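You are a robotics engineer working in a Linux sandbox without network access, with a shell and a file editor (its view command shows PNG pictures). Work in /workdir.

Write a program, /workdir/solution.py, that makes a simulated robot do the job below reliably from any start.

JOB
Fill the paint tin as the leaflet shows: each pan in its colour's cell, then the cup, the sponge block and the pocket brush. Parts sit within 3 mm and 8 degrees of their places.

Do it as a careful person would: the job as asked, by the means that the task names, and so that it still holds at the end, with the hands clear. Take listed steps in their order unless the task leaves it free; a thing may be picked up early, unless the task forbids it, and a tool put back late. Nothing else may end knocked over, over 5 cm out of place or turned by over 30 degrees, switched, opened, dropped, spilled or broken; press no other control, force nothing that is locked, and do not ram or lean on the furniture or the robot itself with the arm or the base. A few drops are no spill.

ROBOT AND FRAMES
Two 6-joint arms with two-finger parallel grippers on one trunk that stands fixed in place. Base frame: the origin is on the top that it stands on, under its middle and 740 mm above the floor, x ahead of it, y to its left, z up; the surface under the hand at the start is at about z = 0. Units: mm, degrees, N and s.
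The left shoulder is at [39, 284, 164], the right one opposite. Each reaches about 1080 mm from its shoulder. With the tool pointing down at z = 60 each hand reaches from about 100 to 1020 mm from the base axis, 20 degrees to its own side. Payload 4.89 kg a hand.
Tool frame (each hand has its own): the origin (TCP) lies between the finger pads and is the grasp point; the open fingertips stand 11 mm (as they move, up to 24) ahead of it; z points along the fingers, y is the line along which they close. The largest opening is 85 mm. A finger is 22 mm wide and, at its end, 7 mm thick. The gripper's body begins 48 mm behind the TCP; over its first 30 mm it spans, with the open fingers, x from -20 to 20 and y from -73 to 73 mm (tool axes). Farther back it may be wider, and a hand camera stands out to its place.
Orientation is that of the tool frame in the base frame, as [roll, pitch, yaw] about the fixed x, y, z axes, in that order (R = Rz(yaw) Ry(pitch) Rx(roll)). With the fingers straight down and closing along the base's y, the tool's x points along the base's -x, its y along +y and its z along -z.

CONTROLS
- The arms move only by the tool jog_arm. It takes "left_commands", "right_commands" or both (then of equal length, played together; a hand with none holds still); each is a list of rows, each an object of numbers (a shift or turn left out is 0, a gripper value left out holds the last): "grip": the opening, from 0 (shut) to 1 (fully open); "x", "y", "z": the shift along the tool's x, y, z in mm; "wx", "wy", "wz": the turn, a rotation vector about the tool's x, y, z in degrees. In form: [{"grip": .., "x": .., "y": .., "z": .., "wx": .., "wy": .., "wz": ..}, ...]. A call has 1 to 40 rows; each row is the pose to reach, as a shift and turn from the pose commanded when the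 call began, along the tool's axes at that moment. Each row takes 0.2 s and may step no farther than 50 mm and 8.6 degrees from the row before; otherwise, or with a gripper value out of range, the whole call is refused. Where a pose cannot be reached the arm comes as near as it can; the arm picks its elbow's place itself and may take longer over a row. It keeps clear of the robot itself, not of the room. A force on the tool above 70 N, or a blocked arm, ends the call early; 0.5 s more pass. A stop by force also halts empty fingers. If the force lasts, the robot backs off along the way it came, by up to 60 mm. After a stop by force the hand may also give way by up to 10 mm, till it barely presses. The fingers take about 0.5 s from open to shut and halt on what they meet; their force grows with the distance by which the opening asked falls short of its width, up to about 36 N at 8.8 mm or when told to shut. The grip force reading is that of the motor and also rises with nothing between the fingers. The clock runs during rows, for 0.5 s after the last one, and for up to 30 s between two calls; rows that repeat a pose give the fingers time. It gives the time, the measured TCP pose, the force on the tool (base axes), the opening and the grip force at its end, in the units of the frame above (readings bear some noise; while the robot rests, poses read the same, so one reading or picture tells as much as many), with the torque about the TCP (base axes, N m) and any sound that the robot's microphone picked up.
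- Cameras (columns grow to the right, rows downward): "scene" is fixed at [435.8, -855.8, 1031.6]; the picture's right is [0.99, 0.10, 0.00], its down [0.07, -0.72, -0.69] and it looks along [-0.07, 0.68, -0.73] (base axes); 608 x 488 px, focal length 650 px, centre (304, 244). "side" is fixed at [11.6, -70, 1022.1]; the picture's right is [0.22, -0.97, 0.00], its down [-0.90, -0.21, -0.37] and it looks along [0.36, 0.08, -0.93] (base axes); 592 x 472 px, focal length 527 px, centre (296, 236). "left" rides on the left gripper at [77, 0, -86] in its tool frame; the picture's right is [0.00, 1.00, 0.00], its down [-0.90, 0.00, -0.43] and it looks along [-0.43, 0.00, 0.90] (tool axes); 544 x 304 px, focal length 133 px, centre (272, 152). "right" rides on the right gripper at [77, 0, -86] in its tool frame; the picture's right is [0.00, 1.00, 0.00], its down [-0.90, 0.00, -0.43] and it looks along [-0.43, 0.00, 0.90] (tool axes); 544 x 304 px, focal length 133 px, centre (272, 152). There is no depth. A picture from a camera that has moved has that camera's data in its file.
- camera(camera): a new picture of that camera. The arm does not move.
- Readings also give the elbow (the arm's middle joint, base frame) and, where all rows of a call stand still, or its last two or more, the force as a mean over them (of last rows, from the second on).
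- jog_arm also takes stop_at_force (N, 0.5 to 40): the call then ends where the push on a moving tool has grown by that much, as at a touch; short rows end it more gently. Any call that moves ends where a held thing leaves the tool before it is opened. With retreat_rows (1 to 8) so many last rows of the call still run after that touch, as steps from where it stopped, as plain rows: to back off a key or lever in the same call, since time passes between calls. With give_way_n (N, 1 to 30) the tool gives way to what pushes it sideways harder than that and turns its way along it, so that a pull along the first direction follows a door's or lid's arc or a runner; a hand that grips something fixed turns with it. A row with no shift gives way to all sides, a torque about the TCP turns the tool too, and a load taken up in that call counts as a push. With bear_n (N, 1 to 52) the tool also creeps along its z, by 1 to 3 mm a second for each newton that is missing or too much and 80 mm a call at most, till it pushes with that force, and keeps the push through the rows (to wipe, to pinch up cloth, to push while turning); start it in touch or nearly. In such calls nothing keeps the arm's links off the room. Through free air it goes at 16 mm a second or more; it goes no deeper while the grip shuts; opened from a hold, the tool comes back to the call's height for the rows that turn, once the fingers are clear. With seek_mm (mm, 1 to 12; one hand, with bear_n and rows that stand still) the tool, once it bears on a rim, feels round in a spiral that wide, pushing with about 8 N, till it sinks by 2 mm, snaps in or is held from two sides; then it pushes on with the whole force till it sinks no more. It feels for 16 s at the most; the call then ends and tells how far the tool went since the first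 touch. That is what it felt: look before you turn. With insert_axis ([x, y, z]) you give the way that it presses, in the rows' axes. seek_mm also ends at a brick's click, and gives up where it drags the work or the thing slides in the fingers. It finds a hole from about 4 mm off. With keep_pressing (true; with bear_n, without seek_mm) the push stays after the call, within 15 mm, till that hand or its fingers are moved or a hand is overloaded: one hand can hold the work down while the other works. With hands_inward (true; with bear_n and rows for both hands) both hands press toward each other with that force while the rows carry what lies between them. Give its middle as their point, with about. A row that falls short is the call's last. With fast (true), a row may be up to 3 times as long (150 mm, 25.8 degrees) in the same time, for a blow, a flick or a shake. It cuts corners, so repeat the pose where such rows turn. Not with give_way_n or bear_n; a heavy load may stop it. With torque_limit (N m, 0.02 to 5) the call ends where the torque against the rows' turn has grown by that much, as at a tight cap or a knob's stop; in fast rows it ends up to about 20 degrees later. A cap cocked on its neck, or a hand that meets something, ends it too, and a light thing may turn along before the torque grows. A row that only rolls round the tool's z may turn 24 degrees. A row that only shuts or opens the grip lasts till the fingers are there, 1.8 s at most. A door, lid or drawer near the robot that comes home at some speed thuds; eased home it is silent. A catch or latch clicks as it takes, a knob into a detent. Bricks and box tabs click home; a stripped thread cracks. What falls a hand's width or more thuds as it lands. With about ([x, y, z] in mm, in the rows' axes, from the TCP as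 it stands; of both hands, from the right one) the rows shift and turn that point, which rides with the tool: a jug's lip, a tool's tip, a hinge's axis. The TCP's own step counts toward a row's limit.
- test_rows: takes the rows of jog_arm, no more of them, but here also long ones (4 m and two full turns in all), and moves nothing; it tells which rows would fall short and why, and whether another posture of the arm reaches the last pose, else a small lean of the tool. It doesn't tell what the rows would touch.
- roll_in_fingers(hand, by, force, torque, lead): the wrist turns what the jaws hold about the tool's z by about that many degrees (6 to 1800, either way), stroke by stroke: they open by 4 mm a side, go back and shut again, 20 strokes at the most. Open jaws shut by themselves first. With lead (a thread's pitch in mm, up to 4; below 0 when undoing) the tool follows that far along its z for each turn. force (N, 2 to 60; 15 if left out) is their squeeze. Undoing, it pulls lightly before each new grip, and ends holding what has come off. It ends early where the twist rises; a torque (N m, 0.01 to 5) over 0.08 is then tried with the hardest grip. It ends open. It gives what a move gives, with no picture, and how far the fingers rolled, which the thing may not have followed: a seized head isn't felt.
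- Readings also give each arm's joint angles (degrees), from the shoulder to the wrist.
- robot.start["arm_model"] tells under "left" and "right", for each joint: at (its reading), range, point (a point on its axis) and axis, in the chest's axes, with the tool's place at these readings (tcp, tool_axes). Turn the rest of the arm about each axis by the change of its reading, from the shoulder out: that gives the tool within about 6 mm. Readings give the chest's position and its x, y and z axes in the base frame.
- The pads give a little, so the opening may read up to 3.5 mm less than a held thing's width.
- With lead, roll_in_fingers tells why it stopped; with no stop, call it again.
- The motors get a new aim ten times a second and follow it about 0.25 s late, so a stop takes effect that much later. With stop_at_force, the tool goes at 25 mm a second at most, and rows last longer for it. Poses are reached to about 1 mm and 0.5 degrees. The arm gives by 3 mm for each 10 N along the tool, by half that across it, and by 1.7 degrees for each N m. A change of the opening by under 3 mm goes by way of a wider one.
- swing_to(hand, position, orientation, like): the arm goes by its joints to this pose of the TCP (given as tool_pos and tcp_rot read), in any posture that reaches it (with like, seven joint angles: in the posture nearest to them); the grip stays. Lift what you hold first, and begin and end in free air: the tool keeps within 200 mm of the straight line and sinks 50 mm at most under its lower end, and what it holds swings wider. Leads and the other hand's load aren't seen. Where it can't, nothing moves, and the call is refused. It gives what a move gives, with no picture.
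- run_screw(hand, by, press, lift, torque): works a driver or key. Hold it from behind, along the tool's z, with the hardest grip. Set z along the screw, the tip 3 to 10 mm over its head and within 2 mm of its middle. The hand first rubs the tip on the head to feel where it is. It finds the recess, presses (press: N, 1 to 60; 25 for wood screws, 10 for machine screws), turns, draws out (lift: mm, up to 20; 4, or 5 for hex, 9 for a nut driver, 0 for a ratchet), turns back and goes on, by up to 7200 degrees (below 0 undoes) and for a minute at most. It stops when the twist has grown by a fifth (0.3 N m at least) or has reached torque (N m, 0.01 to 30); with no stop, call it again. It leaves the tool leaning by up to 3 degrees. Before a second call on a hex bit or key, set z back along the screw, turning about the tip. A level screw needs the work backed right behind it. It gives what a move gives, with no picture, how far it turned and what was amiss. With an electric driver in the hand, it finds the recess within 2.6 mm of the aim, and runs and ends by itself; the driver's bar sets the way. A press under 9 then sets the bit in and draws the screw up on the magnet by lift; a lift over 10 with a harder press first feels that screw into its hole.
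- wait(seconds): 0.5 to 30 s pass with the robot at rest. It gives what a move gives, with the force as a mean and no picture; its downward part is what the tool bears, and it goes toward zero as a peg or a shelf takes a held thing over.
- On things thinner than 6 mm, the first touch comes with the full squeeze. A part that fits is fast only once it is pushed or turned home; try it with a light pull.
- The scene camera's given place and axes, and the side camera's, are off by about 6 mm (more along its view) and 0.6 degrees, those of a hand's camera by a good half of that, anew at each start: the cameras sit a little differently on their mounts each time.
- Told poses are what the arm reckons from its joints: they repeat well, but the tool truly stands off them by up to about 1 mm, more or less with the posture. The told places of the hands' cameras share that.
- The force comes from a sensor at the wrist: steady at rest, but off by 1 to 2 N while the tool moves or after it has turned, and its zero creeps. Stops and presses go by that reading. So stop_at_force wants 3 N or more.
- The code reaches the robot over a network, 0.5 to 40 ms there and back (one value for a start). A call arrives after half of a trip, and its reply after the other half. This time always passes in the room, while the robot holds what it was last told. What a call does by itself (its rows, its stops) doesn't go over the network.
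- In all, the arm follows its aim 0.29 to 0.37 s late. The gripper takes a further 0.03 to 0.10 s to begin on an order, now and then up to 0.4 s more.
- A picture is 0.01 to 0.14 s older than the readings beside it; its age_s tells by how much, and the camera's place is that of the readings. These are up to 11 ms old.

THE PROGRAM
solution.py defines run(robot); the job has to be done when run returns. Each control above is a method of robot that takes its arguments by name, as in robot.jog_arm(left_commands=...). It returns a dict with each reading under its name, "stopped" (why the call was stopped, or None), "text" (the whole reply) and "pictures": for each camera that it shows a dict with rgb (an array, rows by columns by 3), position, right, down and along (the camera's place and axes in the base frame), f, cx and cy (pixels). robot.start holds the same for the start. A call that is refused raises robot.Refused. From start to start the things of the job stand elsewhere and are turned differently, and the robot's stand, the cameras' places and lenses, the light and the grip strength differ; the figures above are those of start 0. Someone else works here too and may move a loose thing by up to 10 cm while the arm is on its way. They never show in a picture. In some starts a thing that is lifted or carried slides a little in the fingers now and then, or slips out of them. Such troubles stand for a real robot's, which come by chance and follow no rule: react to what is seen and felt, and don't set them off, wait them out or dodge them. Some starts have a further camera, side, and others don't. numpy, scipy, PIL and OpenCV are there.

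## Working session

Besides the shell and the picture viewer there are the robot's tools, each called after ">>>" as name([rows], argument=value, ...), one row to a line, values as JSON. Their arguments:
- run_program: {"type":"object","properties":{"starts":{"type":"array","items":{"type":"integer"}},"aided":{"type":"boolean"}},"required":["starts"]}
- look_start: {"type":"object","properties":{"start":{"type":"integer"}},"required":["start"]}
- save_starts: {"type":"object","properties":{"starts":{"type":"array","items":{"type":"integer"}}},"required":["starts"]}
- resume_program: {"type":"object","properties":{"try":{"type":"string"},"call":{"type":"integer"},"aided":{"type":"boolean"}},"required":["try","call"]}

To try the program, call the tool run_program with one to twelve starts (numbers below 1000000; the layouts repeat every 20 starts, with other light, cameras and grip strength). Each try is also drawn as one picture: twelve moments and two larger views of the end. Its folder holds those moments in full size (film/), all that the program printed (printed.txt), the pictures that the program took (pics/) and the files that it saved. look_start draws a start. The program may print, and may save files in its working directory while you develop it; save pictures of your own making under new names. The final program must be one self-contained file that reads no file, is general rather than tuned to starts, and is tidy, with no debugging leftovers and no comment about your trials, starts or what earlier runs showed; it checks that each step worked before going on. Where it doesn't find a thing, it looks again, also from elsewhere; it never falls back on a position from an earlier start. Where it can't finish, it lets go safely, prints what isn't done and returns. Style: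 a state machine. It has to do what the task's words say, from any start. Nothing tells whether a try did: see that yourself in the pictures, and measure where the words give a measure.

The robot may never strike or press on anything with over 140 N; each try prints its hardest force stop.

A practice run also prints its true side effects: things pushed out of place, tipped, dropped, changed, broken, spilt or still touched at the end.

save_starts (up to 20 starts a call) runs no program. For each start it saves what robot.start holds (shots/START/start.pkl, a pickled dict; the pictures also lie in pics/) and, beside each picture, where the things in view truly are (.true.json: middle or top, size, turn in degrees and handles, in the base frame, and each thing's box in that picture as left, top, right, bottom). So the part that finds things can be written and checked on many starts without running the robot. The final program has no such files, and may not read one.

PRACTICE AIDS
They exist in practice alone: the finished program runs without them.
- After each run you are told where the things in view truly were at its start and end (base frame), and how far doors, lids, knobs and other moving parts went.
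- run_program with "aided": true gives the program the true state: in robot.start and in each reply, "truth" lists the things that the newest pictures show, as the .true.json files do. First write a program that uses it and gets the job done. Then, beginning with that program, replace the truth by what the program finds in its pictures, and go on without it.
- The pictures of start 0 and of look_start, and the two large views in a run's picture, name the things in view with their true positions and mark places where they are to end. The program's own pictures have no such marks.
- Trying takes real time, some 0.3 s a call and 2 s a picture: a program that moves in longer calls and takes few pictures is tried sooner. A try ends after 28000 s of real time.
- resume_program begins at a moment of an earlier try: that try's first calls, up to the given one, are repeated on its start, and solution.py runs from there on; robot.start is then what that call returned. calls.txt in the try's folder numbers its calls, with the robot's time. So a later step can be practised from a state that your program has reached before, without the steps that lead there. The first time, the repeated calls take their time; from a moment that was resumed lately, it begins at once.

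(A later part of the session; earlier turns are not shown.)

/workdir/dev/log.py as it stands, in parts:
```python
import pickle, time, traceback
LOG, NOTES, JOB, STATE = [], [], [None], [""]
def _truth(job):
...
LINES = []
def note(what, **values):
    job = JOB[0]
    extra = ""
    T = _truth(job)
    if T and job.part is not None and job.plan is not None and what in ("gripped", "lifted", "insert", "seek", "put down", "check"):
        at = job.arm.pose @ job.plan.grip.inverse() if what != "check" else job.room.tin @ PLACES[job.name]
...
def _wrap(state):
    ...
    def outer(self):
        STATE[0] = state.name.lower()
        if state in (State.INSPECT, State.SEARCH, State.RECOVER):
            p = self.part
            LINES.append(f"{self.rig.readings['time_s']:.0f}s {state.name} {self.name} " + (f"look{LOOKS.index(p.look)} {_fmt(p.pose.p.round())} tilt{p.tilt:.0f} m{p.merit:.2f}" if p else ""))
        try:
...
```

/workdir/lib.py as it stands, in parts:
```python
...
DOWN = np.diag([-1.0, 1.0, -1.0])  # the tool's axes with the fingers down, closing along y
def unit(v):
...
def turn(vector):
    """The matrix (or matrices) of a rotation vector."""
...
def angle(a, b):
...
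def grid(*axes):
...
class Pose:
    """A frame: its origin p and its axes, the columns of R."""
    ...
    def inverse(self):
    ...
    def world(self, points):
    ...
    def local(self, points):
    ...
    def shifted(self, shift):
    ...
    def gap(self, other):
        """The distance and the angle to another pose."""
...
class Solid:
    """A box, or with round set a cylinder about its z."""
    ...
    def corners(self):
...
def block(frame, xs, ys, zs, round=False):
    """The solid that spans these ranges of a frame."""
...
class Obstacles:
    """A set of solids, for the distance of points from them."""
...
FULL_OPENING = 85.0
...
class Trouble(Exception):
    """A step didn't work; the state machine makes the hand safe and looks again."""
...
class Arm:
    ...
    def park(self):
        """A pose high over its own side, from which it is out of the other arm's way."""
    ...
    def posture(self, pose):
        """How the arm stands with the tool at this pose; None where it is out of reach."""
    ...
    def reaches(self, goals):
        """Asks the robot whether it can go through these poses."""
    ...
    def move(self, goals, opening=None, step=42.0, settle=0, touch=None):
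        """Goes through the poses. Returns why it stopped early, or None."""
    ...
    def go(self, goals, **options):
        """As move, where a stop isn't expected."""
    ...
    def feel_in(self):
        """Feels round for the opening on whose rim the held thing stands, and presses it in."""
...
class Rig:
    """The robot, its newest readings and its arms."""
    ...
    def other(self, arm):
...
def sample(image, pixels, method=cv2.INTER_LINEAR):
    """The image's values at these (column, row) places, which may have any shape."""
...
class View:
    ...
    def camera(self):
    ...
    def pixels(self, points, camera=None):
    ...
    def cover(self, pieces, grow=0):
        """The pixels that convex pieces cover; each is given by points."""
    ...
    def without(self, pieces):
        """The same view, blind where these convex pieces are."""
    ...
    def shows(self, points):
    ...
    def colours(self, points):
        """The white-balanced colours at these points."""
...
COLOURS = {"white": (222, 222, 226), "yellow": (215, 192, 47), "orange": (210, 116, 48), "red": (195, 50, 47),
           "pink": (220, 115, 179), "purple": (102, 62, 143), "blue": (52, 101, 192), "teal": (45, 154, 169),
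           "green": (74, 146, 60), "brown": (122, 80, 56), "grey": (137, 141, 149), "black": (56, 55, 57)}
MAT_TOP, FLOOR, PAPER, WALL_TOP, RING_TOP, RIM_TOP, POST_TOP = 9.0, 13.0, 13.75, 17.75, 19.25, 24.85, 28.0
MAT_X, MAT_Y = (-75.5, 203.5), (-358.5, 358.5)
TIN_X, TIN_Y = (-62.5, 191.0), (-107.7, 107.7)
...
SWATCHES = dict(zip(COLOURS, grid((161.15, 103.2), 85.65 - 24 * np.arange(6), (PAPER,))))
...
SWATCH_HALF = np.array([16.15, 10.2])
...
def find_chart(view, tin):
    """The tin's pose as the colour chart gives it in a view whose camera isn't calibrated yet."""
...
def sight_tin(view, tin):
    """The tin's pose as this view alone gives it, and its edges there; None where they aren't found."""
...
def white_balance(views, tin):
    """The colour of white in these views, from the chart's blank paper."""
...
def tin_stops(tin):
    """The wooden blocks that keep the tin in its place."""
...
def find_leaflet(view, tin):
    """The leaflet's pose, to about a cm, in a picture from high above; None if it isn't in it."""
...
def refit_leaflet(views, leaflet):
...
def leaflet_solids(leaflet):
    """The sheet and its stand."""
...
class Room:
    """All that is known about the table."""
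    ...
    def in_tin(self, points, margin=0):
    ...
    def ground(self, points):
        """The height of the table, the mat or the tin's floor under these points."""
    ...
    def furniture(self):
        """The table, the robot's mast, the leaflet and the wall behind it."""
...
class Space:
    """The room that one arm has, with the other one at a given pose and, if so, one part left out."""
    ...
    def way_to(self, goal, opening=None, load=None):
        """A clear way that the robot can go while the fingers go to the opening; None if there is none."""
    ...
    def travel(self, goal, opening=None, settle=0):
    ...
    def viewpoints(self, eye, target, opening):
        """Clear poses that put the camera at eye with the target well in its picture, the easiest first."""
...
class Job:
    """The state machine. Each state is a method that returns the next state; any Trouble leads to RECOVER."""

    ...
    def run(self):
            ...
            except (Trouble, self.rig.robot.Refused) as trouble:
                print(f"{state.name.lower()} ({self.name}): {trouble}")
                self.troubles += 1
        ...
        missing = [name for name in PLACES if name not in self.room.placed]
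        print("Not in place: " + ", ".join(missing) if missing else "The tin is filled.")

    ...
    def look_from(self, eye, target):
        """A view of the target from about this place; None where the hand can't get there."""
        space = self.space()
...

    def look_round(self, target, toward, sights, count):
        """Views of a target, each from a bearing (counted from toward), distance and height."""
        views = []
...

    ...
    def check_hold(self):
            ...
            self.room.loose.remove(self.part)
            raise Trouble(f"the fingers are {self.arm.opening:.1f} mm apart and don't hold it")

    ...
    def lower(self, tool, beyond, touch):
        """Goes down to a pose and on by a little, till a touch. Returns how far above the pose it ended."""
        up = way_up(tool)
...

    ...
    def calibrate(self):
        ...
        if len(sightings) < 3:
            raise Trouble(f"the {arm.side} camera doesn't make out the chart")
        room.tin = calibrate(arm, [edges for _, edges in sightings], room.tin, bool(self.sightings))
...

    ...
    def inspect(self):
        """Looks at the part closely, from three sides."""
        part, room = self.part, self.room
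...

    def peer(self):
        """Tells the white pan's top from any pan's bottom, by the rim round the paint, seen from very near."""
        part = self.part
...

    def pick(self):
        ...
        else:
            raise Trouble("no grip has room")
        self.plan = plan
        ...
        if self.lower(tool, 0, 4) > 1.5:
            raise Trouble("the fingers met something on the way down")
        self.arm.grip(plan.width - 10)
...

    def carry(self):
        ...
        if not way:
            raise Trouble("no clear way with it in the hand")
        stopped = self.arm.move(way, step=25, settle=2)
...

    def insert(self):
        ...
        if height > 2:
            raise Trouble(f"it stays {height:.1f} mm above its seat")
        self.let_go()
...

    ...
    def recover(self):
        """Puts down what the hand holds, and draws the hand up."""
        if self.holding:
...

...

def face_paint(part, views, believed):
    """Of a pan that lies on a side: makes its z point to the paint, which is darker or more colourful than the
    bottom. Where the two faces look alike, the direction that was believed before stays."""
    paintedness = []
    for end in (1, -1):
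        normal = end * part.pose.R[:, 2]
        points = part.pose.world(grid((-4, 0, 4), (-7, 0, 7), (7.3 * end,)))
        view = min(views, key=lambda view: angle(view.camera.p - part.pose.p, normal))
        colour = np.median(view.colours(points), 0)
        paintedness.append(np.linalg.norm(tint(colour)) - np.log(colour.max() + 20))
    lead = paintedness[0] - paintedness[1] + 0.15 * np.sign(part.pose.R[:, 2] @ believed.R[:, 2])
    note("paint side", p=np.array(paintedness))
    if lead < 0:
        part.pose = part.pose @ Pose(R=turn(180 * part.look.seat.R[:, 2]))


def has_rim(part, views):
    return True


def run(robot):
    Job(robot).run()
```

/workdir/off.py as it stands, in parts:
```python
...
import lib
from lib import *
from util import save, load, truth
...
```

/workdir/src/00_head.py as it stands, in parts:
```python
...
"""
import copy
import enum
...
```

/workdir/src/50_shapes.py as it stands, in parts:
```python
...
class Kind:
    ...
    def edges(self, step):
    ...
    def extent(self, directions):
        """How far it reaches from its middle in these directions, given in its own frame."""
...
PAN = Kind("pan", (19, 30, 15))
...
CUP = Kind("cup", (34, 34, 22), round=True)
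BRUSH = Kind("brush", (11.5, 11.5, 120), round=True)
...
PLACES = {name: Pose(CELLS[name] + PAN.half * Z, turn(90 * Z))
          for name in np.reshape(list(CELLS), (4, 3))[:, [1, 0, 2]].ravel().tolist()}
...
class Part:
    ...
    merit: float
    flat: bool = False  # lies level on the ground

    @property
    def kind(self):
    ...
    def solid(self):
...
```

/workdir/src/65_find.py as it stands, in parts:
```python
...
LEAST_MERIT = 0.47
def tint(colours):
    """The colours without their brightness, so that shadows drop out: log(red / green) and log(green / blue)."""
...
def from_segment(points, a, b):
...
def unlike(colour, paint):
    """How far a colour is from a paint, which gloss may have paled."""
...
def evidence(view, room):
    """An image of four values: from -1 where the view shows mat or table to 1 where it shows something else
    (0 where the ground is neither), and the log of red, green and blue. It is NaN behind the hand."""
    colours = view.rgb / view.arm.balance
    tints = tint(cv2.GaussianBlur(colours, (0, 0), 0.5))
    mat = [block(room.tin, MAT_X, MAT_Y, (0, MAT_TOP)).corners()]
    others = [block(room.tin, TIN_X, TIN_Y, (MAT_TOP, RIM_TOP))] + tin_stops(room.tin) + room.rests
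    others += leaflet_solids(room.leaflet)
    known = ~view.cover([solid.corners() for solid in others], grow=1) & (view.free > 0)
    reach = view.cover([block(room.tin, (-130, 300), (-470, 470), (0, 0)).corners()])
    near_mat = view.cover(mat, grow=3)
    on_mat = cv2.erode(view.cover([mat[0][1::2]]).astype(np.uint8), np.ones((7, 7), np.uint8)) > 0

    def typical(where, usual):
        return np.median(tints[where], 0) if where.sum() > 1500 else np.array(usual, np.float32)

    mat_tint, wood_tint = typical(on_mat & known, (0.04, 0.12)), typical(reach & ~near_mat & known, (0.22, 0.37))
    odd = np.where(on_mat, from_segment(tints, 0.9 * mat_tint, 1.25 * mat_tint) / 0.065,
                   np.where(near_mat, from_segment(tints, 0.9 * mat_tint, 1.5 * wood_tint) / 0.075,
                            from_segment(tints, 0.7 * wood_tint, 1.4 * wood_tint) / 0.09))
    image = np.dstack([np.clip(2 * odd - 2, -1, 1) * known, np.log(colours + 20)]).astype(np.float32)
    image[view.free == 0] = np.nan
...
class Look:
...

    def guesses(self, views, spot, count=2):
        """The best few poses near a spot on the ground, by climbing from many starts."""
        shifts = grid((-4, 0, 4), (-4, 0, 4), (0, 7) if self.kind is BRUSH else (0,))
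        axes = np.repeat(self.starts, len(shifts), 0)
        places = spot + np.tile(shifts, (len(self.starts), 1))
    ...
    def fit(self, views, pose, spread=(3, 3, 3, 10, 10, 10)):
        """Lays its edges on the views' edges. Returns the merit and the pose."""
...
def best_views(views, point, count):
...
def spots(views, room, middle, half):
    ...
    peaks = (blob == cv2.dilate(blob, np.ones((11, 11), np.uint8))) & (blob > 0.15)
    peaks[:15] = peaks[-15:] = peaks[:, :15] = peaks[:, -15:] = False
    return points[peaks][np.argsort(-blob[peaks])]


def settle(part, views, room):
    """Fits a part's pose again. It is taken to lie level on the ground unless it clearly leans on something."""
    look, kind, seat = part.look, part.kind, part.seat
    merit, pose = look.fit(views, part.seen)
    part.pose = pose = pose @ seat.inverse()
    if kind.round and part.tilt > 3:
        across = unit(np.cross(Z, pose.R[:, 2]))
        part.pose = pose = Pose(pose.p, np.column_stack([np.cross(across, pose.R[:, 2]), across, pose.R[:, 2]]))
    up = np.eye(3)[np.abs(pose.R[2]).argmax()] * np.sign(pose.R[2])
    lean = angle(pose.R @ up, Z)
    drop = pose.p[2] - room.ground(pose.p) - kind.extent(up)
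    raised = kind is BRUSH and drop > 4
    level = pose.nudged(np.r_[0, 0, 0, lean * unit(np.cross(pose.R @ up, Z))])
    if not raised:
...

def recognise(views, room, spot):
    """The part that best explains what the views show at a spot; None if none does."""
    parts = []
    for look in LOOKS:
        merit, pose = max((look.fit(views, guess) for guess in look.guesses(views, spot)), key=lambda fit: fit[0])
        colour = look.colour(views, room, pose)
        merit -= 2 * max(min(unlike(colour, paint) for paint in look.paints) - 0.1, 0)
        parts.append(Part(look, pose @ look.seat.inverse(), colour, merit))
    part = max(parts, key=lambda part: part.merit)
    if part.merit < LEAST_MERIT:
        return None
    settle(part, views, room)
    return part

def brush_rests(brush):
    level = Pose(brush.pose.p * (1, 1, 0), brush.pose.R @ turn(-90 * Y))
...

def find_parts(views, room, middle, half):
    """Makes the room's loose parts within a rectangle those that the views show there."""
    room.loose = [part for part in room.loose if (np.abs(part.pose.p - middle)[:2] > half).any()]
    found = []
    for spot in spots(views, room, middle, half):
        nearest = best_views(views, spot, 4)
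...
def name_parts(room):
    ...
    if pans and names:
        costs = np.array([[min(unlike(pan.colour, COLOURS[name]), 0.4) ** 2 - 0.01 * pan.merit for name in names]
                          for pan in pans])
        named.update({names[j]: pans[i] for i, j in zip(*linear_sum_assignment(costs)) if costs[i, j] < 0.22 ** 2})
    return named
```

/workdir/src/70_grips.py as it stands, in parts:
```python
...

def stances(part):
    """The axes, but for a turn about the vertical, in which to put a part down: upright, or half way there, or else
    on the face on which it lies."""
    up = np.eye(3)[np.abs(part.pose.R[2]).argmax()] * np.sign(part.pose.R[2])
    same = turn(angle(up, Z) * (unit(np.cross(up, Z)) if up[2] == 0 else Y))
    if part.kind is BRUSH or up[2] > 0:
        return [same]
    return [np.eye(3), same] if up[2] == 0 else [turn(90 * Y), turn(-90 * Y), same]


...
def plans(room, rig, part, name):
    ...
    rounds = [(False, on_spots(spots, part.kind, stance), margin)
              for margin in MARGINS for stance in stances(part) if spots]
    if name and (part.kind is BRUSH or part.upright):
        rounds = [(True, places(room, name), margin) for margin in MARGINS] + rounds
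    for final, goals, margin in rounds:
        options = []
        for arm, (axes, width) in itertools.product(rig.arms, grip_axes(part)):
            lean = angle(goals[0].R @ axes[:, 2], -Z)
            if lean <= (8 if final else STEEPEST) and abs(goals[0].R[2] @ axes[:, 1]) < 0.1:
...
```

```bash
cd /workdir; cp -r src src_013; python3 - <<'E'
import re
def sub(f,a,b,n=1):
    s=open(f).read(); assert s.count(a)>=1,(f,a); open(f,'w').write(s.replace(a,b) if n==0 else s.replace(a,b,n))
f='src/50_shapes.py'
sub(f,"""    flat: bool = False  # lies level on the ground
""","""    flat: bool = False  # lies level on the ground
    rim: float = 0.0  # how clearly a blank face shows the rim round the paint
""")
f='src/65_find.py'
sub(f,"""    mat = [block(room.tin, MAT_X, MAT_Y, (0, MAT_TOP)).corners()]
    others = [block(room.tin, TIN_X, TIN_Y, (MAT_TOP, RIM_TOP))] + tin_stops(room.tin) + room.rests
    others += leaflet_solids(room.leaflet)
    known = ~view.cover([solid.corners() for solid in others], grow=1) & (view.free > 0)
    reach = view.cover([block(room.tin, (-130, 300), (-470, 470), (0, 0)).corners()])
""","""    mat = [block(room.tin, MAT_X, MAT_Y, (0, MAT_TOP)).corners()]
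    tin = [block(room.tin, TIN_X, TIN_Y, (MAT_TOP, RIM_TOP)).corners()]
    others = tin_stops(room.tin) + room.rests + leaflet_solids(room.leaflet)
    others += [Solid(room.tin @ Pose(middle), np.r_[SWATCH_HALF, 0]) for middle in SWATCHES.values()]
    others += [part.solid for part in room.placed.values()]
    known = ~view.cover([solid.corners() for solid in others], grow=1) & (view.free > 0)
    on_tin = view.cover(tin, grow=1)
    reach = view.cover([block(room.tin, (-130, 300), (-470, 470), (0, 0)).corners()])
""")
sub(f,"""    mat_tint, wood_tint = typical(on_mat & known, (0.04, 0.12)), typical(reach & ~near_mat & known, (0.22, 0.37))
    odd = np.where(on_mat, from_segment(tints, 0.9 * mat_tint, 1.25 * mat_tint) / 0.065,
                   np.where(near_mat, from_segment(tints, 0.9 * mat_tint, 1.5 * wood_tint) / 0.075,
                            from_segment(tints, 0.7 * wood_tint, 1.4 * wood_tint) / 0.09))
""","""    mat_tint = typical(on_mat & known & ~on_tin, (0.04, 0.12))
    wood_tint = typical(reach & known & ~near_mat, (0.22, 0.37))
    odd = np.select([on_tin, on_mat, near_mat],
                    [from_segment(tints, 0 * mat_tint, 1.25 * mat_tint) / 0.075,
                     from_segment(tints, 0.9 * mat_tint, 1.25 * mat_tint) / 0.065,
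                     from_segment(tints, 0.9 * mat_tint, 1.5 * wood_tint) / 0.075],
                    from_segment(tints, 0.7 * wood_tint, 1.4 * wood_tint) / 0.09)
""")
sub(f,'''    """An image of four values: from -1 where the view shows mat or table to 1 where it shows something else
    (0 where the ground is neither), and the log of red, green and blue. It is NaN behind the hand."""''',
'''    """An image of four values: from -1 where the view shows the tint of tin, mat or table to 1 where it doesn't
    (0 where a known thing stands), and the log of red, green and blue. It is NaN behind the hand."""''')
sub(f,'''    def guesses(self, views, spot, count=2):
        """The best few poses near a spot on the ground, by climbing from many starts."""
        shifts = grid((-4, 0, 4), (-4, 0, 4), (0, 7) if self.kind is BRUSH else (0,))
''','''    def guesses(self, views, spot, heights, count):
        """The best few poses near a spot on the ground and about these heights over it, by climbing from many."""
        shifts = grid((-4, 0, 4), (-4, 0, 4), heights)
''')
sub(f,'''    peaks[:15] = peaks[-15:] = peaks[:, :15] = peaks[:, -15:] = False
    return points[peaks][np.argsort(-blob[peaks])]
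''','''    peaks[:15] = peaks[-15:] = peaks[:, :15] = peaks[:, -15:] = False
    peaks &= ~room.in_tin(points, -4)
    return points[peaks][np.argsort(-blob[peaks])]


def strays(before, after, room):
    """Places on the tin where two views from one pose differ, the clearest first."""
    xs, ys = (np.arange(low - 30, high + 30, 2.0) for low, high in (TIN_X, TIN_Y))
    old, new = (np.log(view.plan(room.tin.shifted(RIM_TOP * Z), xs, ys) + 20) for view in (before, after))
    near = np.ones((3, 3), np.uint8)
    change = np.maximum(np.maximum(new - cv2.dilate(old, near), cv2.erode(old, near) - new),
                        np.maximum(old - cv2.dilate(new, near), cv2.erode(new, near) - old)).max(2)
    blob = cv2.GaussianBlur(np.clip(change / 0.06 - 0.4, 0, 1), (0, 0), 3.5)
    points = room.tin.world(grid(xs, ys, (FLOOR,))).reshape(*blob.shape, 3)
    peaks = (blob == cv2.dilate(blob, np.ones((15, 15), np.uint8))) & (blob > 0.2) & room.in_tin(points, 10)
    return list(points[peaks][np.argsort(-blob[peaks])])
''')
sub(f,'''def recognise(views, room, spot):
    """The part that best explains what the views show at a spot; None if none does."""
    parts = []
    for look in LOOKS:
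        merit, pose = max((look.fit(views, guess) for guess in look.guesses(views, spot)), key=lambda fit: fit[0])
        colour = look.colour(views, room, pose)
        merit -= 2 * max(min(unlike(colour, paint) for paint in look.paints) - 0.1, 0)
        parts.append(Part(look, pose @ look.seat.inverse(), colour, merit))
    part = max(parts, key=lambda part: part.merit)
    if part.merit < LEAST_MERIT:
        return None
''','''def recognise(views, room, spot, looks=LOOKS):
    """The loose part that best explains what the views show at a spot; None if none does."""
    parts = []
    on_tin = room.in_tin(spot, 10)
    taken = Obstacles(room.furniture() + [part.solid for part in room.placed.values()])
    for look in looks:
        heights = (0, 5, 10, 15) if on_tin else (0, 7) if look.kind is BRUSH else (0,)
        for guess in look.guesses(views, spot, heights, 6 if on_tin else 2):
            merit, pose = look.fit(views, guess)
            colour = look.colour(views, room, pose)
            merit -= 2 * max(min(unlike(colour, paint) for paint in look.paints) - 0.1, 0)
            pose = pose @ look.seat.inverse()
            if taken.distance(pose.p[None])[0] > 2 and pose.p[2] > room.ground(pose.p) - 4 * (not on_tin):
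                parts.append(Part(look, pose, colour, merit))
    part = max(parts, key=lambda part: part.merit, default=None)
    if not part or part.merit < LEAST_MERIT:
        return None
''')
sub(f,'''def find_parts(views, room, middle, half):
    """Makes the room's loose parts within a rectangle those that the views show there."""
    room.loose = [part for part in room.loose if (np.abs(part.pose.p - middle)[:2] > half).any()]
''','''def find_parts(views, room, middle, half):
    """Makes the room's loose parts within a rectangle, but for any on the tin, those that the views show there."""
    room.loose = [part for part in room.loose
                  if (np.abs(part.pose.p - middle)[:2] > half).any() or room.in_tin(part.pose.p)]
''')
sub(f,'''        costs = np.array([[min(unlike(pan.colour, COLOURS[name]), 0.4) ** 2 - 0.01 * pan.merit for name in names]
                          for pan in pans])
''','''        costs = np.array([[min(unlike(pan.colour, COLOURS[name]), 0.4) ** 2 - 0.01 * pan.merit - 0.3 * pan.rim
                           for name in names] for pan in pans])
''')
sub(f,'''def brush_rests(brush):''','''def face_paint(part, views, believed):
    """Of a pan that lies on a side: makes its z point to the paint, which is darker or more colourful than the
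    bottom. Where the two faces look alike, the direction that was believed before stays."""
    paintedness = []
    for end in (1, -1):
        normal = end * part.pose.R[:, 2]
        points = part.pose.world(grid((-4, 0, 4), (-7, 0, 7), (7.3 * end,)))
        view = min(views, key=lambda view: angle(view.camera.p - part.pose.p, normal))
        colour = np.median(view.colours(points), 0)
        paintedness.append(np.linalg.norm(tint(colour)) - np.log(colour.max() + 20))
    lead = paintedness[0] - paintedness[1] + 0.15 * np.sign(part.pose.R[:, 2] @ believed.R[:, 2])
    note("paint side", p=np.array(paintedness))
    if lead < 0:
        part.pose = part.pose @ Pose(R=turn(180 * part.look.seat.R[:, 2]))


def rim_strength(view, face):
    """How deep a furrow a near view shows along the nearest edge of a pan's blank face; None if it doesn't show that
    edge. Round the paint runs a rim with a furrow, while from the bottom to the side the shade changes in steps."""
    eye = face.local(view.camera.p)
    axis = np.abs(eye[:2]).argmax()
    out, along = np.eye(3)[axis] * np.sign(eye[axis]), np.eye(3)[1 - axis]
    edge = out * PAN.half - 0.5 * Z
    across = unit(np.cross(along, eye - edge))
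    length = PAN.half[1 - axis] - 2.5
    strip = face.world(edge + np.arange(-length, length, 0.5)[:, None, None] * along
                       + np.arange(-3.7, 3.1, 0.2)[:, None] * across * np.sign(across @ out))
    if (eye - edge) @ out < 0.33 * eye[2] or not view.shows(strip).all():
        return None
    shade = np.log(sample(view.rgb, view.pixels(strip), cv2.INTER_CUBIC)[..., 2] + 10)
    shade = cv2.GaussianBlur(shade, (0, 0), sigmaX=0.6, sigmaY=1)
    banks = np.minimum(np.maximum.accumulate(shade, 1), np.maximum.accumulate(shade[:, ::-1], 1)[:, ::-1])
    return np.percentile((banks - shade).max(1), 85)


def brush_rests(brush):''')
f='src/70_grips.py'
sub(f,'''def stances(part):
    """The axes, but for a turn about the vertical, in which to put a part down: upright, or half way there, or else
    on the face on which it lies."""
    up = np.eye(3)[np.abs(part.pose.R[2]).argmax()] * np.sign(part.pose.R[2])
    same = turn(angle(up, Z) * (unit(np.cross(up, Z)) if up[2] == 0 else Y))
    if part.kind is BRUSH or up[2] > 0:
        return [same]
    return [np.eye(3), same] if up[2] == 0 else [turn(90 * Y), turn(-90 * Y), same]
''','''def stances(kind, pose):
    """The axes, but for a turn about the vertical, in which to put down a part that lies in this pose: upright, or
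    half way there, or else on the face on which it lies."""
    up = np.eye(3)[np.abs(pose.R[2]).argmax()] * np.sign(pose.R[2])
    same = turn(angle(up, Z) * (unit(np.cross(up, Z)) if up[2] == 0 else Y))
    if kind is BRUSH or up[2] > 0:
        return [same]
    return [np.eye(3), same] if up[2] == 0 else [turn(90 * Y), turn(-90 * Y), same]


def leads_on(spaces, kind, pose):
    """Whether a part that is put down in this pose needs no further roll, or an arm has room for the next one."""
    rolls = stances(kind, pose)[:-1]
    for stance, sign, space in itertools.product(rolls, (1, -1), spaces):
        approach, closing = -unit(pose.R[2] + stance[2]), sign * unit(np.cross(pose.R[2], stance[2]))
        width = 2 * kind.extent(closing)
        grip = grip_pose(np.column_stack([np.cross(closing, approach), closing, approach]), width, -3)
        if stroke_is_clear(space, pose @ grip, (width, width + PLAYS[1]), MARGINS[0]):
            return True
    return not rolls
''')
sub(f,'''              for margin in MARGINS for stance in stances(part) if spots]
''','''              for margin in MARGINS for stance in stances(part.kind, part.pose)]
''')
sub(f,'''        options = []
        for arm, (axes, width) in itertools.product(rig.arms, grip_axes(part)):
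''','''        goals = [goal for goal in goals if leads_on(spaces.values(), part.kind, goal)]
        options = []
        for arm, (axes, width) in itertools.product(rig.arms, grip_axes(part) if goals else ()):
''')
E
cat > src/80_job.py <<'E'
# ---------------------------------------------------------------------------------------------------------------------
# The job
# ---------------------------------------------------------------------------------------------------------------------

LOOKOUTS = ((450, -40, 330), (400, 60, 380), (420, -180, 380), (420, 180, 380))
CHART_POSES = (((118, 26, 62), (0, 20, -20)), ((85, -10, 62), (90, 70, 110)),
               ((70, 26, 62), (180, 160, -160)), ((85, 0, 62), (-90, -70, -110)))
SURVEY_EYES = ((70, 30), (200, 60), (220, 190), (90, 190), (-40, 190), (-40, 385), (90, 385), (220, 385))
OVERVIEW = (64, 0, 290)  # the camera's place over the tin
TABLE = np.array([95.0, 0, 0]), np.array([250.0, 530])  # the middle and half the size of the area that is searched
RIM_SHOWS = 0.04  # the least rim_strength of the white pan's top
TRIES = 16  # for each place
SEARCHES = 3  # of the whole table, for each place
STEPS = 700  # of the state machine


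class State(enum.Enum):
    FIND_TIN = enum.auto()
    CALIBRATE = enum.auto()
    SURVEY = enum.auto()
    OVERVIEW = enum.auto()
    CHOOSE = enum.auto()
    INSPECT = enum.auto()
    PEER = enum.auto()
    PICK = enum.auto()
    CARRY = enum.auto()
    INSERT = enum.auto()
    PUT_DOWN = enum.auto()
    CHECK = enum.auto()
    SEARCH_NEAR = enum.auto()
    SEARCH_TIN = enum.auto()
    SEARCH_TABLE = enum.auto()
    RECOVER = enum.auto()
    REVIEW = enum.auto()
    FINISH = enum.auto()
    DONE = enum.auto()


class Job:
    """The state machine. Each state is a method that returns the next state; any Trouble leads to RECOVER."""

    def __init__(self, robot):
        self.rig, self.room = Rig(robot), Room()
        self.arm = self.rig.right  # the one at work; the other one is parked
        self.calibrated = set()  # arms
        self.tin_view = None  # the whole tin, as it was after the last part went in
        self.tries, self.searches = collections.Counter(), collections.Counter()  # by place
        self.name = None  # of the place that is to be filled next
        self.part = self.plan = None
        self.views = []  # the close views of that part
        self.holding = False
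        self.lost = None  # a part that isn't where it was last known
        self.reviewed = False

    def run(self):
        state = State.FIND_TIN
        for step in range(STEPS + 20):
            if step >= STEPS and state is State.CHOOSE:
                state = State.FINISH
            try:
                state = getattr(self, state.name.lower())()
            except (Trouble, self.rig.robot.Refused) as trouble:
                print(f"{state.name.lower()} ({self.name}): {trouble}")
                state = State.DONE if state is State.FINISH else State.RECOVER
            if state is State.DONE:
                break
        missing = [name for name in PLACES if name not in self.room.placed]
        print("Not in place: " + ", ".join(missing) if missing else "The tin is filled.")

    # Moving and looking

    def space(self):
        return Space(self.room, self.arm, self.part if self.holding else None)

    def use(self, arm):
        if arm is not self.arm:
            self.space().travel(self.arm.park, FULL_OPENING)
            self.arm = arm

    def look(self):
        view = self.arm.look()
        view.evidence = evidence(view, self.room)
        return view

    def look_from(self, eye, target):
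        """A view of the target from about this place; None where the hand can't get there."""
        space = self.space()
        for pose in itertools.islice(space.viewpoints(eye, target, FULL_OPENING), 3):
            way = space.way_to(pose, FULL_OPENING)
            if way and not self.arm.move(way, opening=FULL_OPENING, settle=1):
                return self.look()
        return None

    def look_round(self, target, toward, sights, count):
        """Views of a target, each from a bearing (counted from toward), distance and height."""
        views = []
        for arm in sorted(self.rig.arms, key=lambda arm: abs(target[1] - arm.base[1]) - 120 * (arm is self.arm)):
            for bearing, distance, height in sights:
                if len(views) < count:
                    self.use(arm)
                    eye = target * (1, 1, 0) + distance * turn(bearing * Z) @ toward + height * Z
                    views += filter(None, [self.look_from(eye, target)])
        return views

    def survey_side(self, shift=(0, 0, 0)):
        eyes = [self.room.tin.world((x, self.arm.sign * y, 215)) + shift for x, y in SURVEY_EYES]
        return list(filter(None, (self.look_from(eye, eye * (1, 1, 0) + 25 * X) for eye in eyes)))

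    def load(self):
        return self.plan.grip.local(self.part.kind.skin)

    def check_hold(self):
        self.part.pose = self.arm.pose @ self.plan.grip.inverse()
        if not -4 < self.arm.opening - self.plan.width < 2.5:
            self.holding, self.lost = False, self.part
            self.room.loose.remove(self.part)
            raise Trouble(f"the fingers are {self.arm.opening:.1f} mm apart and don't hold it")

    def let_go(self):
        self.arm.grip(self.plan.leaving)
        self.holding = False
        self.arm.go([hover(self.arm.aim, self.plan.leaving)], step=10, settle=1)

    def lower(self, tool, beyond, touch):
        """Goes down to a pose and on by a little, till a touch. Returns how far above the pose it ended."""
        up = way_up(tool)
        if not self.arm.move([tool.shifted(9 * up)], step=5, touch=touch + 2):
            self.arm.move([tool.shifted(-beyond * up)], step=2, touch=touch, settle=1)
        return (self.arm.pose.p - tool.p) @ up

    def count_as_placed(self):
        self.part.pose = self.room.tin @ PLACES[self.name]
        self.room.loose.remove(self.part)
        self.room.placed[self.name] = self.part
        return State.OVERVIEW

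    # The states

    def find_tin(self):
        self.searches["tin"] += 1
        if self.searches["tin"] > SEARCHES:
            print("The tin and its leaflet can't be made out.")
            return State.FINISH
        for arm in self.rig.arms:
            arm.go([arm.aim.shifted(max(arm.park.p[2] - arm.aim.p[2], 1) * Z), arm.park], opening=FULL_OPENING)
        self.arm, self.calibrated, self.views = self.rig.right, set(), []
        for place in LOOKOUTS[self.searches["tin"] - 1:]:
            self.space().travel(Pose(place, DOWN), settle=1)
            view = self.arm.look()
            tin = find_tin(view)
            leaflet = tin and find_leaflet(view, tin)
            if leaflet:
                self.room.tin, self.room.leaflet = tin, leaflet
                return State.CALIBRATE
        return State.FIND_TIN

    def calibrate(self):
        arm, room = self.arm, self.room
        poses = [min((room.tin @ Pose(place, turn(yaw * Z) @ DOWN) for yaw in yaws),
                     key=lambda pose: strain(arm, pose) == np.inf) for place, yaws in CHART_POSES]
        sightings = []
        for pose in sorted(poses, key=lambda pose: arm.posture(pose).twist):
            self.space().travel(pose, FULL_OPENING, settle=2)
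            view = arm.look()
            sightings += filter(None, [sight_tin(view, find_chart(view, room.tin))])
        if len(sightings) < 3:
            raise Trouble(f"the {arm.side} camera doesn't make out the chart")
        room.tin = calibrate(arm, [edges for _, edges in sightings], room.tin, bool(self.calibrated))
        self.views += [edges.view for _, edges in sightings]
        arm.balance = white_balance([edges.view for _, edges in sightings], room.tin)
        return State.SURVEY

    def survey(self):
        arm, room = self.arm, self.room
        self.views += self.survey_side()
        sightings = filter(None, (sight_tin(view, room.tin) for view in self.views if view.arm is arm))
        room.tin = calibrate(arm, [edges for _, edges in sightings], room.tin, bool(self.calibrated))
        self.calibrated.add(arm)
        if len(self.calibrated) < 2:
            self.use(self.rig.other(arm))
            return State.CALIBRATE
        room.leaflet = refit_leaflet(self.views, room.leaflet)
        for view in self.views:
            view.evidence = evidence(view, room)
        find_parts(self.views, room, room.tin.world(TABLE[0]), TABLE[1])
        return State.OVERVIEW

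    def overview(self):
        """Keeps a picture of the whole tin, by which a part that falls onto it can be found."""
        eye = self.room.tin.world(OVERVIEW)
        self.tin_view = self.look_from(eye, eye * (1, 1, 0))
        return State.CHOOSE

    def choose(self):
        """Takes up the next place in the leaflet's order. The white pan is only told from the others' bottoms once
        all of them show their paint, so pans that hide it are turned up first."""
        if self.lost:
            return State.SEARCH_TIN
        room = self.room
        self.name = next((name for name in PLACES if name not in room.placed
                          and self.tries[name] < TRIES and self.searches[name] <= SEARCHES), None)
        if not self.name:
            return State.FINISH if self.reviewed else State.REVIEW
        named = name_parts(room)
        self.part = named.get(self.name)
        unseen = [name for name in COLOURS if name not in named and name not in room.placed]
        if self.name in unseen or (self.name == "white" and unseen):
            unnamed = [part for part in room.loose if part.kind is PAN and part not in named.values()]
            self.part = max(unnamed, key=lambda part: part.merit, default=self.part)
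        return State.INSPECT if self.part else State.SEARCH_TABLE

    def inspect(self):
        """Looks at the part closely, from three sides."""
        part, room = self.part, self.room
        self.tries[self.name] += 1
        if self.tries[self.name] > TRIES:
            return State.CHOOSE
        middle = part.pose.world(part.look.seat.p * (part.kind is BRUSH))
        on_side = 50 < part.tilt < 130 and part.kind is not BRUSH
        toward = unit(part.pose.R[:, 2 if on_side or part.kind is BRUSH else 1] * (1, 1, 0))
        sights = [(bearing, 115 if on_side else 70, 160) for bearing in (0, 180)]
        sights += [(90, 70, 160), (270, 70, 160), (45, 90, 200), (225, 90, 200), (135, 90, 200), (315, 90, 200)]
        self.views = self.look_round(middle, toward, sights, 3)
        room.loose.remove(part)
        if room.in_tin(middle, 10):
            looks = [look for look in LOOKS if look.kind is part.kind]
            room.loose += filter(None, [recognise(self.views, room, middle * (1, 1, 0) + FLOOR * Z, looks)])
        else:
            find_parts(self.views, room, middle, np.array([25.0, 25.0]))
        self.part = min(room.loose, key=lambda other: np.linalg.norm(other.pose.p - part.pose.p), default=None)
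        if not self.part or np.linalg.norm(self.part.pose.p - part.pose.p) > 25:
            self.lost = part
            return State.CHOOSE
        if self.part.look in (SIDE, END):
            face_paint(self.part, self.views, part.pose)
        return State.PEER if self.part.look is BLANK else State.PICK

    def peer(self):
        """Tells the white pan's top from any pan's bottom, by the rim round the paint, seen from very near."""
        part, room = self.part, self.room
        if "white" not in room.placed:
            face = part.seen
            sights = [(bearing, distance, face.p[2] + height) for distance, height in ((48, 48), (55, 62), (62, 90))
                      for bearing in (0, 180, 90, 270)]
            views = self.look_round(face.p, unit(face.R[:, 0] * (1, 1, 0)), sights, 4)
            rims = [rim for rim in (rim_strength(view, face) for view in views) if rim is not None]
            note("peer", rims=rims)
            if len(rims) < 3:
                part.flat = False
                return State.PICK
            part.rim = min(np.median(rims), 3 * RIM_SHOWS)
        if part.rim < RIM_SHOWS:
            part.pose, part.rim = part.pose @ Pose(R=turn(180 * Y)), 0.0
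        return State.PICK

    def pick(self):
        part = self.part
        name = self.name if name_parts(self.room).get(self.name) is part else None
        if name and is_seated(self.room, name, part.pose):
            return self.count_as_placed()
        if not name and part.upright and not self.room.in_tin(part.pose.p):
            return State.CHOOSE
        for plan in itertools.islice(plans(self.room, self.rig, part, name), 8):
            self.use(plan.arm)
            tool, goal = part.pose @ plan.grip, plan.goal @ plan.grip
            above = hover(tool, plan.taking)
            way = self.space().way_to(above, plan.taking)
            if way and self.arm.reaches(way + [tool, above, hover(goal, plan.width), goal]):
                break
        else:
            raise Trouble("no grip has room")
        self.plan = plan
        self.arm.go(way, opening=plan.taking, settle=1)
        view = self.look()
        seen = part.seen
        merit, again = part.look.fit([view], seen, (1, 1, 0.3, 1, 1, 3))
        note("hover", merit=merit, gap=again.gap(seen))
        if view.shows(seen.world(part.look.patch)).all() and (merit < 0.35 or again.gap(seen)[0] > 2.5):
            raise Trouble("it isn't where it was seen")
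        settle(part, self.views + [view], self.room)
        tool = part.pose @ plan.grip
        self.arm.go([hover(tool, plan.taking)])
        if self.lower(tool, 0, 4) > 1.5:
            raise Trouble("the fingers met something on the way down")
        self.arm.grip(plan.width - 10)
        slip = plan.grip.R @ tool.local(self.arm.pose.p) * np.abs(1 - np.abs(plan.grip.R[:, 1]))
        plan.grip = plan.grip.shifted(slip)
        self.holding = True
        self.check_hold()
        note("gripped", slip=slip)
        return State.CARRY

    def carry(self):
        plan, load = self.plan, self.load()
        self.arm.move([hover(self.arm.aim, plan.width, load)], step=10)
        self.check_hold()
        note("lifted")
        way = self.space().way_to(hover(plan.goal @ plan.grip, plan.width, load), load=load)
        if not way:
            raise Trouble("no clear way with it in the hand")
        stopped = self.arm.move(way, step=25, settle=2)
        self.check_hold()
        if stopped:
            raise Trouble(stopped)
        return State.INSERT if plan.final else State.PUT_DOWN

    def insert(self):
        plan, room = self.plan, self.room
        view = self.look()
        hidden = [Solid(self.part.pose, self.part.kind.half + 3)] + [part.solid for part in room.placed.values()]
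        sighting = sight_tin(view.without([solid.corners() for solid in hidden]), room.tin)
        shift = np.zeros(3)
        if sighting:
            shift = (sighting[0] @ room.tin.inverse() @ plan.goal).p - plan.goal.p
        tool = (plan.goal @ plan.grip).shifted(shift * (1, 1, 0))
        self.arm.go([hover(tool, plan.width, self.load())])
        height = self.lower(tool, 0 if self.part.kind is BRUSH else 3, 3.5)
        note("insert", shift=shift, height=height, seen=bool(sighting))
        self.check_hold()
        if height > 2 and self.part.kind is not BRUSH:
            self.arm.feel_in()
            height = self.arm.pose.p[2] - tool.p[2]
            note("seek", height=height, moved=self.arm.pose.p - tool.p)
            self.check_hold()
        if height > 2:
            raise Trouble(f"it stays {height:.1f} mm above its seat")
        self.let_go()
        return State.CHECK

    def put_down(self):
        self.look()
        height = self.lower(self.plan.goal @ self.plan.grip, 4, 3.5)
        note("put down", height=height)
        self.check_hold()
        self.let_go()
        return State.INSPECT

    def check(self):
        if shows_in_place([self.look()], self.room, self.name, self.part):
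            return self.count_as_placed()
        return State.INSPECT

    def search_tin(self):
        """Compares the tin with its last picture, and looks closely where it has changed."""
        room, before = self.room, self.tin_view
        if before:
            self.use(before.arm)
            self.space().travel(before.tool, FULL_OPENING, settle=1)
            looks = [look for look in LOOKS if look.kind is self.lost.kind]
            sights = [(bearing, 60, 175) for bearing in (0, 120, 240, 60, 180, 300)]
            for spot in strays(before, self.look(), room)[:3]:
                part = recognise(self.look_round(spot, X, sights, 3), room, spot, looks)
                note("stray", spot=spot, merit=part and part.merit)
                if part:
                    room.loose = [other for other in room.loose if np.linalg.norm(other.pose.p - part.pose.p) > 10]
                    room.loose.append(part)
                    self.part, self.lost = part, None
                    return State.INSPECT
        return State.SEARCH_NEAR

    def search_near(self):
        """Looks round the place where a part was lost."""
        middle, self.lost = self.lost.pose.p * (1, 1, 0), None
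        sights = [(bearing, 90, 215) for bearing in (0, 90, 180, 270, 45, 135, 225, 315)]
        find_parts(self.look_round(middle, X, sights, 4), self.room, middle, np.array([130.0, 130.0]))
        return State.CHOOSE

    def search_table(self):
        """Looks over the whole table again, from other places each time."""
        self.searches[self.name] += 1
        if self.searches[self.name] <= SEARCHES:
            shift = turn(137 * self.searches[self.name] * Z) @ (45 * X) + 15 * Z
            views = []
            for arm in (self.arm, self.rig.other(self.arm)):
                self.use(arm)
                views += self.survey_side(shift)
            find_parts(views, self.room, self.room.tin.world(TABLE[0]), TABLE[1] + 30)
        return State.CHOOSE

    def recover(self):
        """Puts down what the hand holds, and draws the hand up."""
        if self.holding:
            plan, part = self.plan, self.part
            self.arm.move([hover(self.arm.aim, plan.width, self.load())], step=10)
            self.check_hold()
            goals = on_spots(free_spots(self.room, self.rig, part), part.kind, plan.goal.R)
            for goal in sorted(goals, key=lambda goal: strain(self.arm, goal @ plan.grip) + 0.2 * goal.gap(part.pose)[0]):
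                if stroke_is_clear(self.space(), goal @ plan.grip, (plan.width, plan.width + 8), MARGINS[1]):
                    self.plan = replace(plan, goal=goal, leaving=plan.width + 8, final=False)
                    return State.CARRY
        self.arm.move([hover(self.arm.aim, self.arm.opening)], step=10)
        return State.CHOOSE if len(self.calibrated) == 2 else State.FIND_TIN

    def review(self):
        """Looks once more whether every part still sits in its place."""
        room, self.reviewed = self.room, True
        eyes = room.tin.world(grid((0,), (-80, -27, 27, 80), (160,)))
        views = list(filter(None, (self.look_from(eye, eye * (1, 1, 0)) for eye in eyes)))
        for name, part in list(room.placed.items()):
            nearest = best_views(views, part.seen.p, 2)
            others = replace_placed(room, name)
            for view in nearest:
                view.evidence = evidence(view, others)
            note("review", name=name, ok=bool(nearest and shows_in_place(nearest, room, name, part)))
        return State.CHOOSE

    def finish(self):
        self.space().travel(self.arm.park, FULL_OPENING)
        return State.DONE


def replace_placed(room, name):
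    room = copy.copy(room)
    room.placed = {n: p for n, p in room.placed.items() if n != name}
    return room


def is_seated(room, name, pose):
    """Whether a part in this pose sits in its place, within what the pictures can tell."""
    place = room.tin @ PLACES[name]
    askew = 0 if name in (CUP.name, BRUSH.name) else angle(pose.R[:, 0], place.R[:, 0])
    return (np.linalg.norm(pose.p - place.p) < 2.5 and angle(pose.R[:, 2], place.R[:, 2]) < 7
            and min(askew, 180 - askew) < 7)


def shows_in_place(views, room, name, part):
    seat = room.tin @ PLACES[name] @ part.look.seat
    merit, seen = part.look.fit(views, seat, (2, 2, 0.01, 0.01, 0.01, 5))
    colour = part.look.colour(views, room, seen)
    note("check", merit=merit, gap=seen.gap(seat), unlike=unlike(colour, COLOURS.get(name, part.look.paints[0])))
    return merit > 0.33 and is_seated(room, name, seen @ part.look.seat.inverse())


def run(robot):
    Job(robot).run()
E
sed -i 's/^import copy$/import collections\nimport copy/' src/00_head.py
python3 - <<'E'
f='/workdir/dev/log.py'; s=open(f).read()
s=s.replace("(State.INSPECT, State.SEARCH, State.RECOVER)","(State.INSPECT, State.SEARCH_TIN, State.SEARCH_NEAR, State.SEARCH_TABLE, State.RECOVER, State.REVIEW)")
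s=s.replace("""        STATE[0] = state.name.lower()
""","""        STATE[0] = state.name.lower()
        if self.rig.readings["time_s"] > CAP[0]:
            raise SystemError("dev time cap")
""")
s=s.replace('LOG, NOTES, JOB, STATE = [], [], [None], [""]','LOG, NOTES, JOB, STATE, CAP = [], [], [None], [""], [2200]')
s=s.replace("""def note(what, **values):
    job = JOB[0]
""","""def note(what, **values):
    job = JOB[0]
    if what == "check" and STATE[0] == "review": what = "recheck"
""")
open(f,'w').write(s)
E
python3 build.py dev/log.py; python3 -c "import solution"; cat t10.py | head -40; cat t14.py | head -40
```

```text
from off import *
import sys
E=[];ims=[]
NAMES={PAINT:'paint',BLANK:'blank',SIDE:'side',END:'end',SPONGE_LOOK:'sponge',CUP_LOOK:'cup',BRUSH_LOOK:'brush'}
def expect(n,t):
    if 'pan' not in n: return {SPONGE:SPONGE_LOOK,CUP:CUP_LOOK,BRUSH:BRUSH_LOOK}[kind_of(n)]
    return SIDE if 55<t['tilt']<125 else BLANK if t['tilt']>125 or 'white' in n else PAINT
for s in RUNS:
    rig,room,views=dataset(s); T=alltruth(views); sv=[v for v in views if v.tag=='survey']; t0=time.time()
    for v in views: v.evidence=evidence(v,room)
    find_parts(sv,room,room.tin.world((95,0,0)),(230,520)); N={p:n for n,p in name_parts(room).items()}; out=[]; seen=set()
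    for p in room.loose:
        n=min(T,key=lambda n:np.linalg.norm(p.pose.p-T[n]['centre'])); t=T[n]
        if np.linalg.norm(p.pose.p-t['centre'])>15: out.append(('false',NAMES[p.look],p.pose.p.round(),round(p.merit,2))); continue
        seen.add(n); d,dt,dy=pose_err(p.kind,p.pose,t)
        if p.look is not expect(n,t) or N.get(p,'') not in n or (p not in N and t['tilt']<50) or np.abs(d).max()>2.5 or abs(dt)>8 or p.merit<0.62: out.append((n[:8],NAMES[p.look],N.get(p),round(float(p.merit),2),d.round(1).tolist(),round(dt),t['tilt']))
        E.append((0,*d,dt,dy,p.merit))
        cv=[v for v in views if n in v.tag and n in v.truth and v.truth[n]['centre']==t['centre']]
        if len(cv)>1:
            c=(p.pose@p.look.seat).p.copy(); c[2]=room.ground(c); q=recognise(cv,room,c)
            if q is None: out.append(('close none',n)); continue
            d,dt,dy=pose_err(q.kind,q.pose,t); E.append((1,*d,dt,dy,q.merit))
            if q.look is not expect(n,t) or np.abs(d).max()>2 or abs(dt)>5 or abs(dy)>4 or q.merit<0.62: out.append(('close',n[:8],NAMES[q.look],round(float(q.merit),2),d.round(1).tolist(),round(dt),round(dy),t['tilt']))
    print(s,round(time.time()-t0),'missing',set(T)-seen,out)
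E=np.array(E)
for k in (0,1): print((E[:,0]==k).sum(),np.percentile(E[E[:,0]==k,1:],(0,5,50,95,100),axis=0).round(2))
from off import *
NAMES={PAINT:'paint',BLANK:'blank',SIDE:'side',END:'end',SPONGE_LOOK:'sponge',CUP_LOOK:'cup',BRUSH_LOOK:'brush'}
for s in (0,7,8,12):
    rig,room,views=dataset(s); T=alltruth(views); sv=[v for v in views if v.tag=='survey']
    for v in sv: v.evidence=evidence(v,room)
    find_parts(sv,room,room.tin.world((95,0,0)),(230,520)); N=name_parts(room)
    for n,p in [(None,p) for p in room.loose if p not in N.values()]+[(n,N[n]) for n in PLACES if n in N]:
        t0=time.time(); pl=next(plans(room,rig,p,n),None)
        if pl is None: print(s,n,'NO PLAN',p.pose.p.round(),round(time.time()-t0,1)); continue
        a,b=p.pose@pl.grip,pl.goal@pl.grip; depth=pl.grip.p@pl.grip.R[:,2]+tip_reach(pl.width)
        if s==0 or not pl.final or angle(a.R[:,2],-Z)>1 or time.time()-t0>1: print(s,n,p.pose.p.round(),round(p.tilt),pl.arm.side,pl.final,pl.width,pl.taking,round(depth,1),'lean',round(angle(a.R[:,2],-Z)),round(angle(b.R[:,2],-Z)),pl.goal.p.round(),round(time.time()-t0,1))
        if n: room.loose.remove(p); p.pose=room.tin@PLACES[n]; room.placed[n]=p
```

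```bash
cd /workdir; sed -i 's/^from lib import \*$/from lib import *\nlib.note=lambda *a,**k:None/' off.py; (timeout 500 python3 t10.py 2>&1 | cut -c1-400 > /tmp/t10.txt &) ; timeout 500 python3 t14.py | cut -c1-120 | tail -42; sleep 45; cat /tmp/t10.txt
```

```text
0 None [426. 432.   9.] 90 left False 30.0 44.0 1.0 lean 7 8 [445. 261.  19.] 0.5
0 None [ 427. -331.    9.] 90 right False 30.0 44.0 -3.0 lean 45 45 [ 386. -264.   16.] 0.2
0 yellow [482. 401.  16.] 0 left True 19.0 33.0 1.0 lean 0 0 [320. 113.  20.] 0.2
0 white [ 509. -285.   13.] 22 right False 19.0 33.0 3.0 lean 13 15 [ 386. -264.   17.] 0.1
0 pink [ 412. -167.   17.] 0 right True 19.0 33.0 1.0 lean 0 0 [320.  41.  20.] 0.3
0 red [528. 324.   7.] 0 left True 30.0 44.0 1.0 lean 0 0 [320.  65.  20.] 0.2
0 purple [392. 309.  16.] 0 left True 30.0 44.0 1.0 lean 0 0 [320.  17.  20.] 0.2
0 teal [246. 287.  16.] 0 left True 19.0 33.0 1.0 lean 7 8 [262. 113.  20.] 0.6
0 blue [ 481. -176.   17.] 0 right True 30.0 44.0 1.0 lean 0 0 [262. 137.  20.] 0.1
0 green [ 350. -126.   16.] 0 right True 30.0 44.0 1.0 lean 0 0 [262.  89.  20.] 0.2
0 grey [ 208. -203.   14.] 31 right False 19.0 33.0 -0.0 lean 2 30 [ 266. -144.   17.] 0.1
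0 black [209. 187.  14.] 28 left False 30.0 39.0 3.0 lean 22 15 [340. 216.  17.] 0.1
0 cup [ 307. -301.   20.] 0 right True 34.0 48.0 3.0 lean 0 0 [322. -27.  24.] 0.1
0 sponge block [ 455. -234.   18.] 0 right True 26.0 40.0 2.0 lean 0 0 [260. -27.  22.] 0.1
0 brush [390. 360.  23.] 90 left True 11.5 25.5 4.0 lean 0 0 [291.  77.  33.] 0.1
7 None [ 461. -110.    9.] 90 right False 30.0 44.0 -3.0 lean 15 15 [ 366. -264.   19.] 0.6
7 white [ 194. -370.   17.] 0 right False 19.0 33.0 2.0 lean 22 23 [ 381. -309.   17.] 0.1
7 orange [ 192. -316.   16.] 0 right False 19.0 33.0 3.0 lean 15 15 [ 366. -264.   17.] 0.1
7 pink [ 244. -421.   17.] 0 right False 19.0 33.0 3.0 lean 15 15 [ 396. -369.   17.] 0.1
7 green [ 339. -471.   11.] 19 right False 30.0 44.0 4.0 lean 14 8 [ 396. -414.   17.] 0.0
7 brown [270. 297.   7.] 0 left True 30.0 44.0 1.0 lean 7 8 [212. -86.  20.] 0.4
7 black [181. 158.  16.] 9 left False 30.0 44.0 4.0 lean 2 7 [215. 110.  17.] 0.1
7 cup [ 200. -247.   20.] 0 left True 34.0 48.0 1.0 lean 8 8 [ 272. -178.   24.] 0.9
8 None [ 402. -329.    9.] 90 right False 30.0 44.0 -3.0 lean 45 45 [ 401. -264.   16.] 0.2
8 None [ 491. -296.   17.] 5 right False 30.0 44.0 4.0 lean 3 7 [ 401. -264.   17.] 0.1
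8 teal [426. 320.  16.] 0 left False 30.0 44.0 4.0 lean 0 0 [400. 291.  17.] 1.2
8 sponge block [ 506. -237.   14.] 25 right False 34.0 48.0 3.0 lean 5 23 [ 446. -234.   18.] 0.1
12 yellow [515. 260.   8.] 0 left False 30.0 44.0 4.0 lean 0 0 [350. 241.  17.] 0.8
12 purple [199. 145.  16.] 0 left True 30.0 35.0 0.0 lean 7 8 [270. -33.  20.] 1.2
12 green [ 209. -334.   16.] 0 right False 30.0 44.0 -0.0 lean 30 30 [ 366. -269.   17.] 0.1
12 grey [ 156. -207.   13.] 28 right False 19.0 33.0 -0.0 lean 3 30 [ 291. -164.   17.] 0.1
12 cup [ 530. -247.   11.] 0 right True 34.0 48.0 1.0 lean 8 8 [273. -77.  24.] 0.3
12 sponge block [ 401. -372.   14.] 18 right False 34.0 48.0 4.0 lean 4 15 [ 396. -314.   18.] 0.0
```

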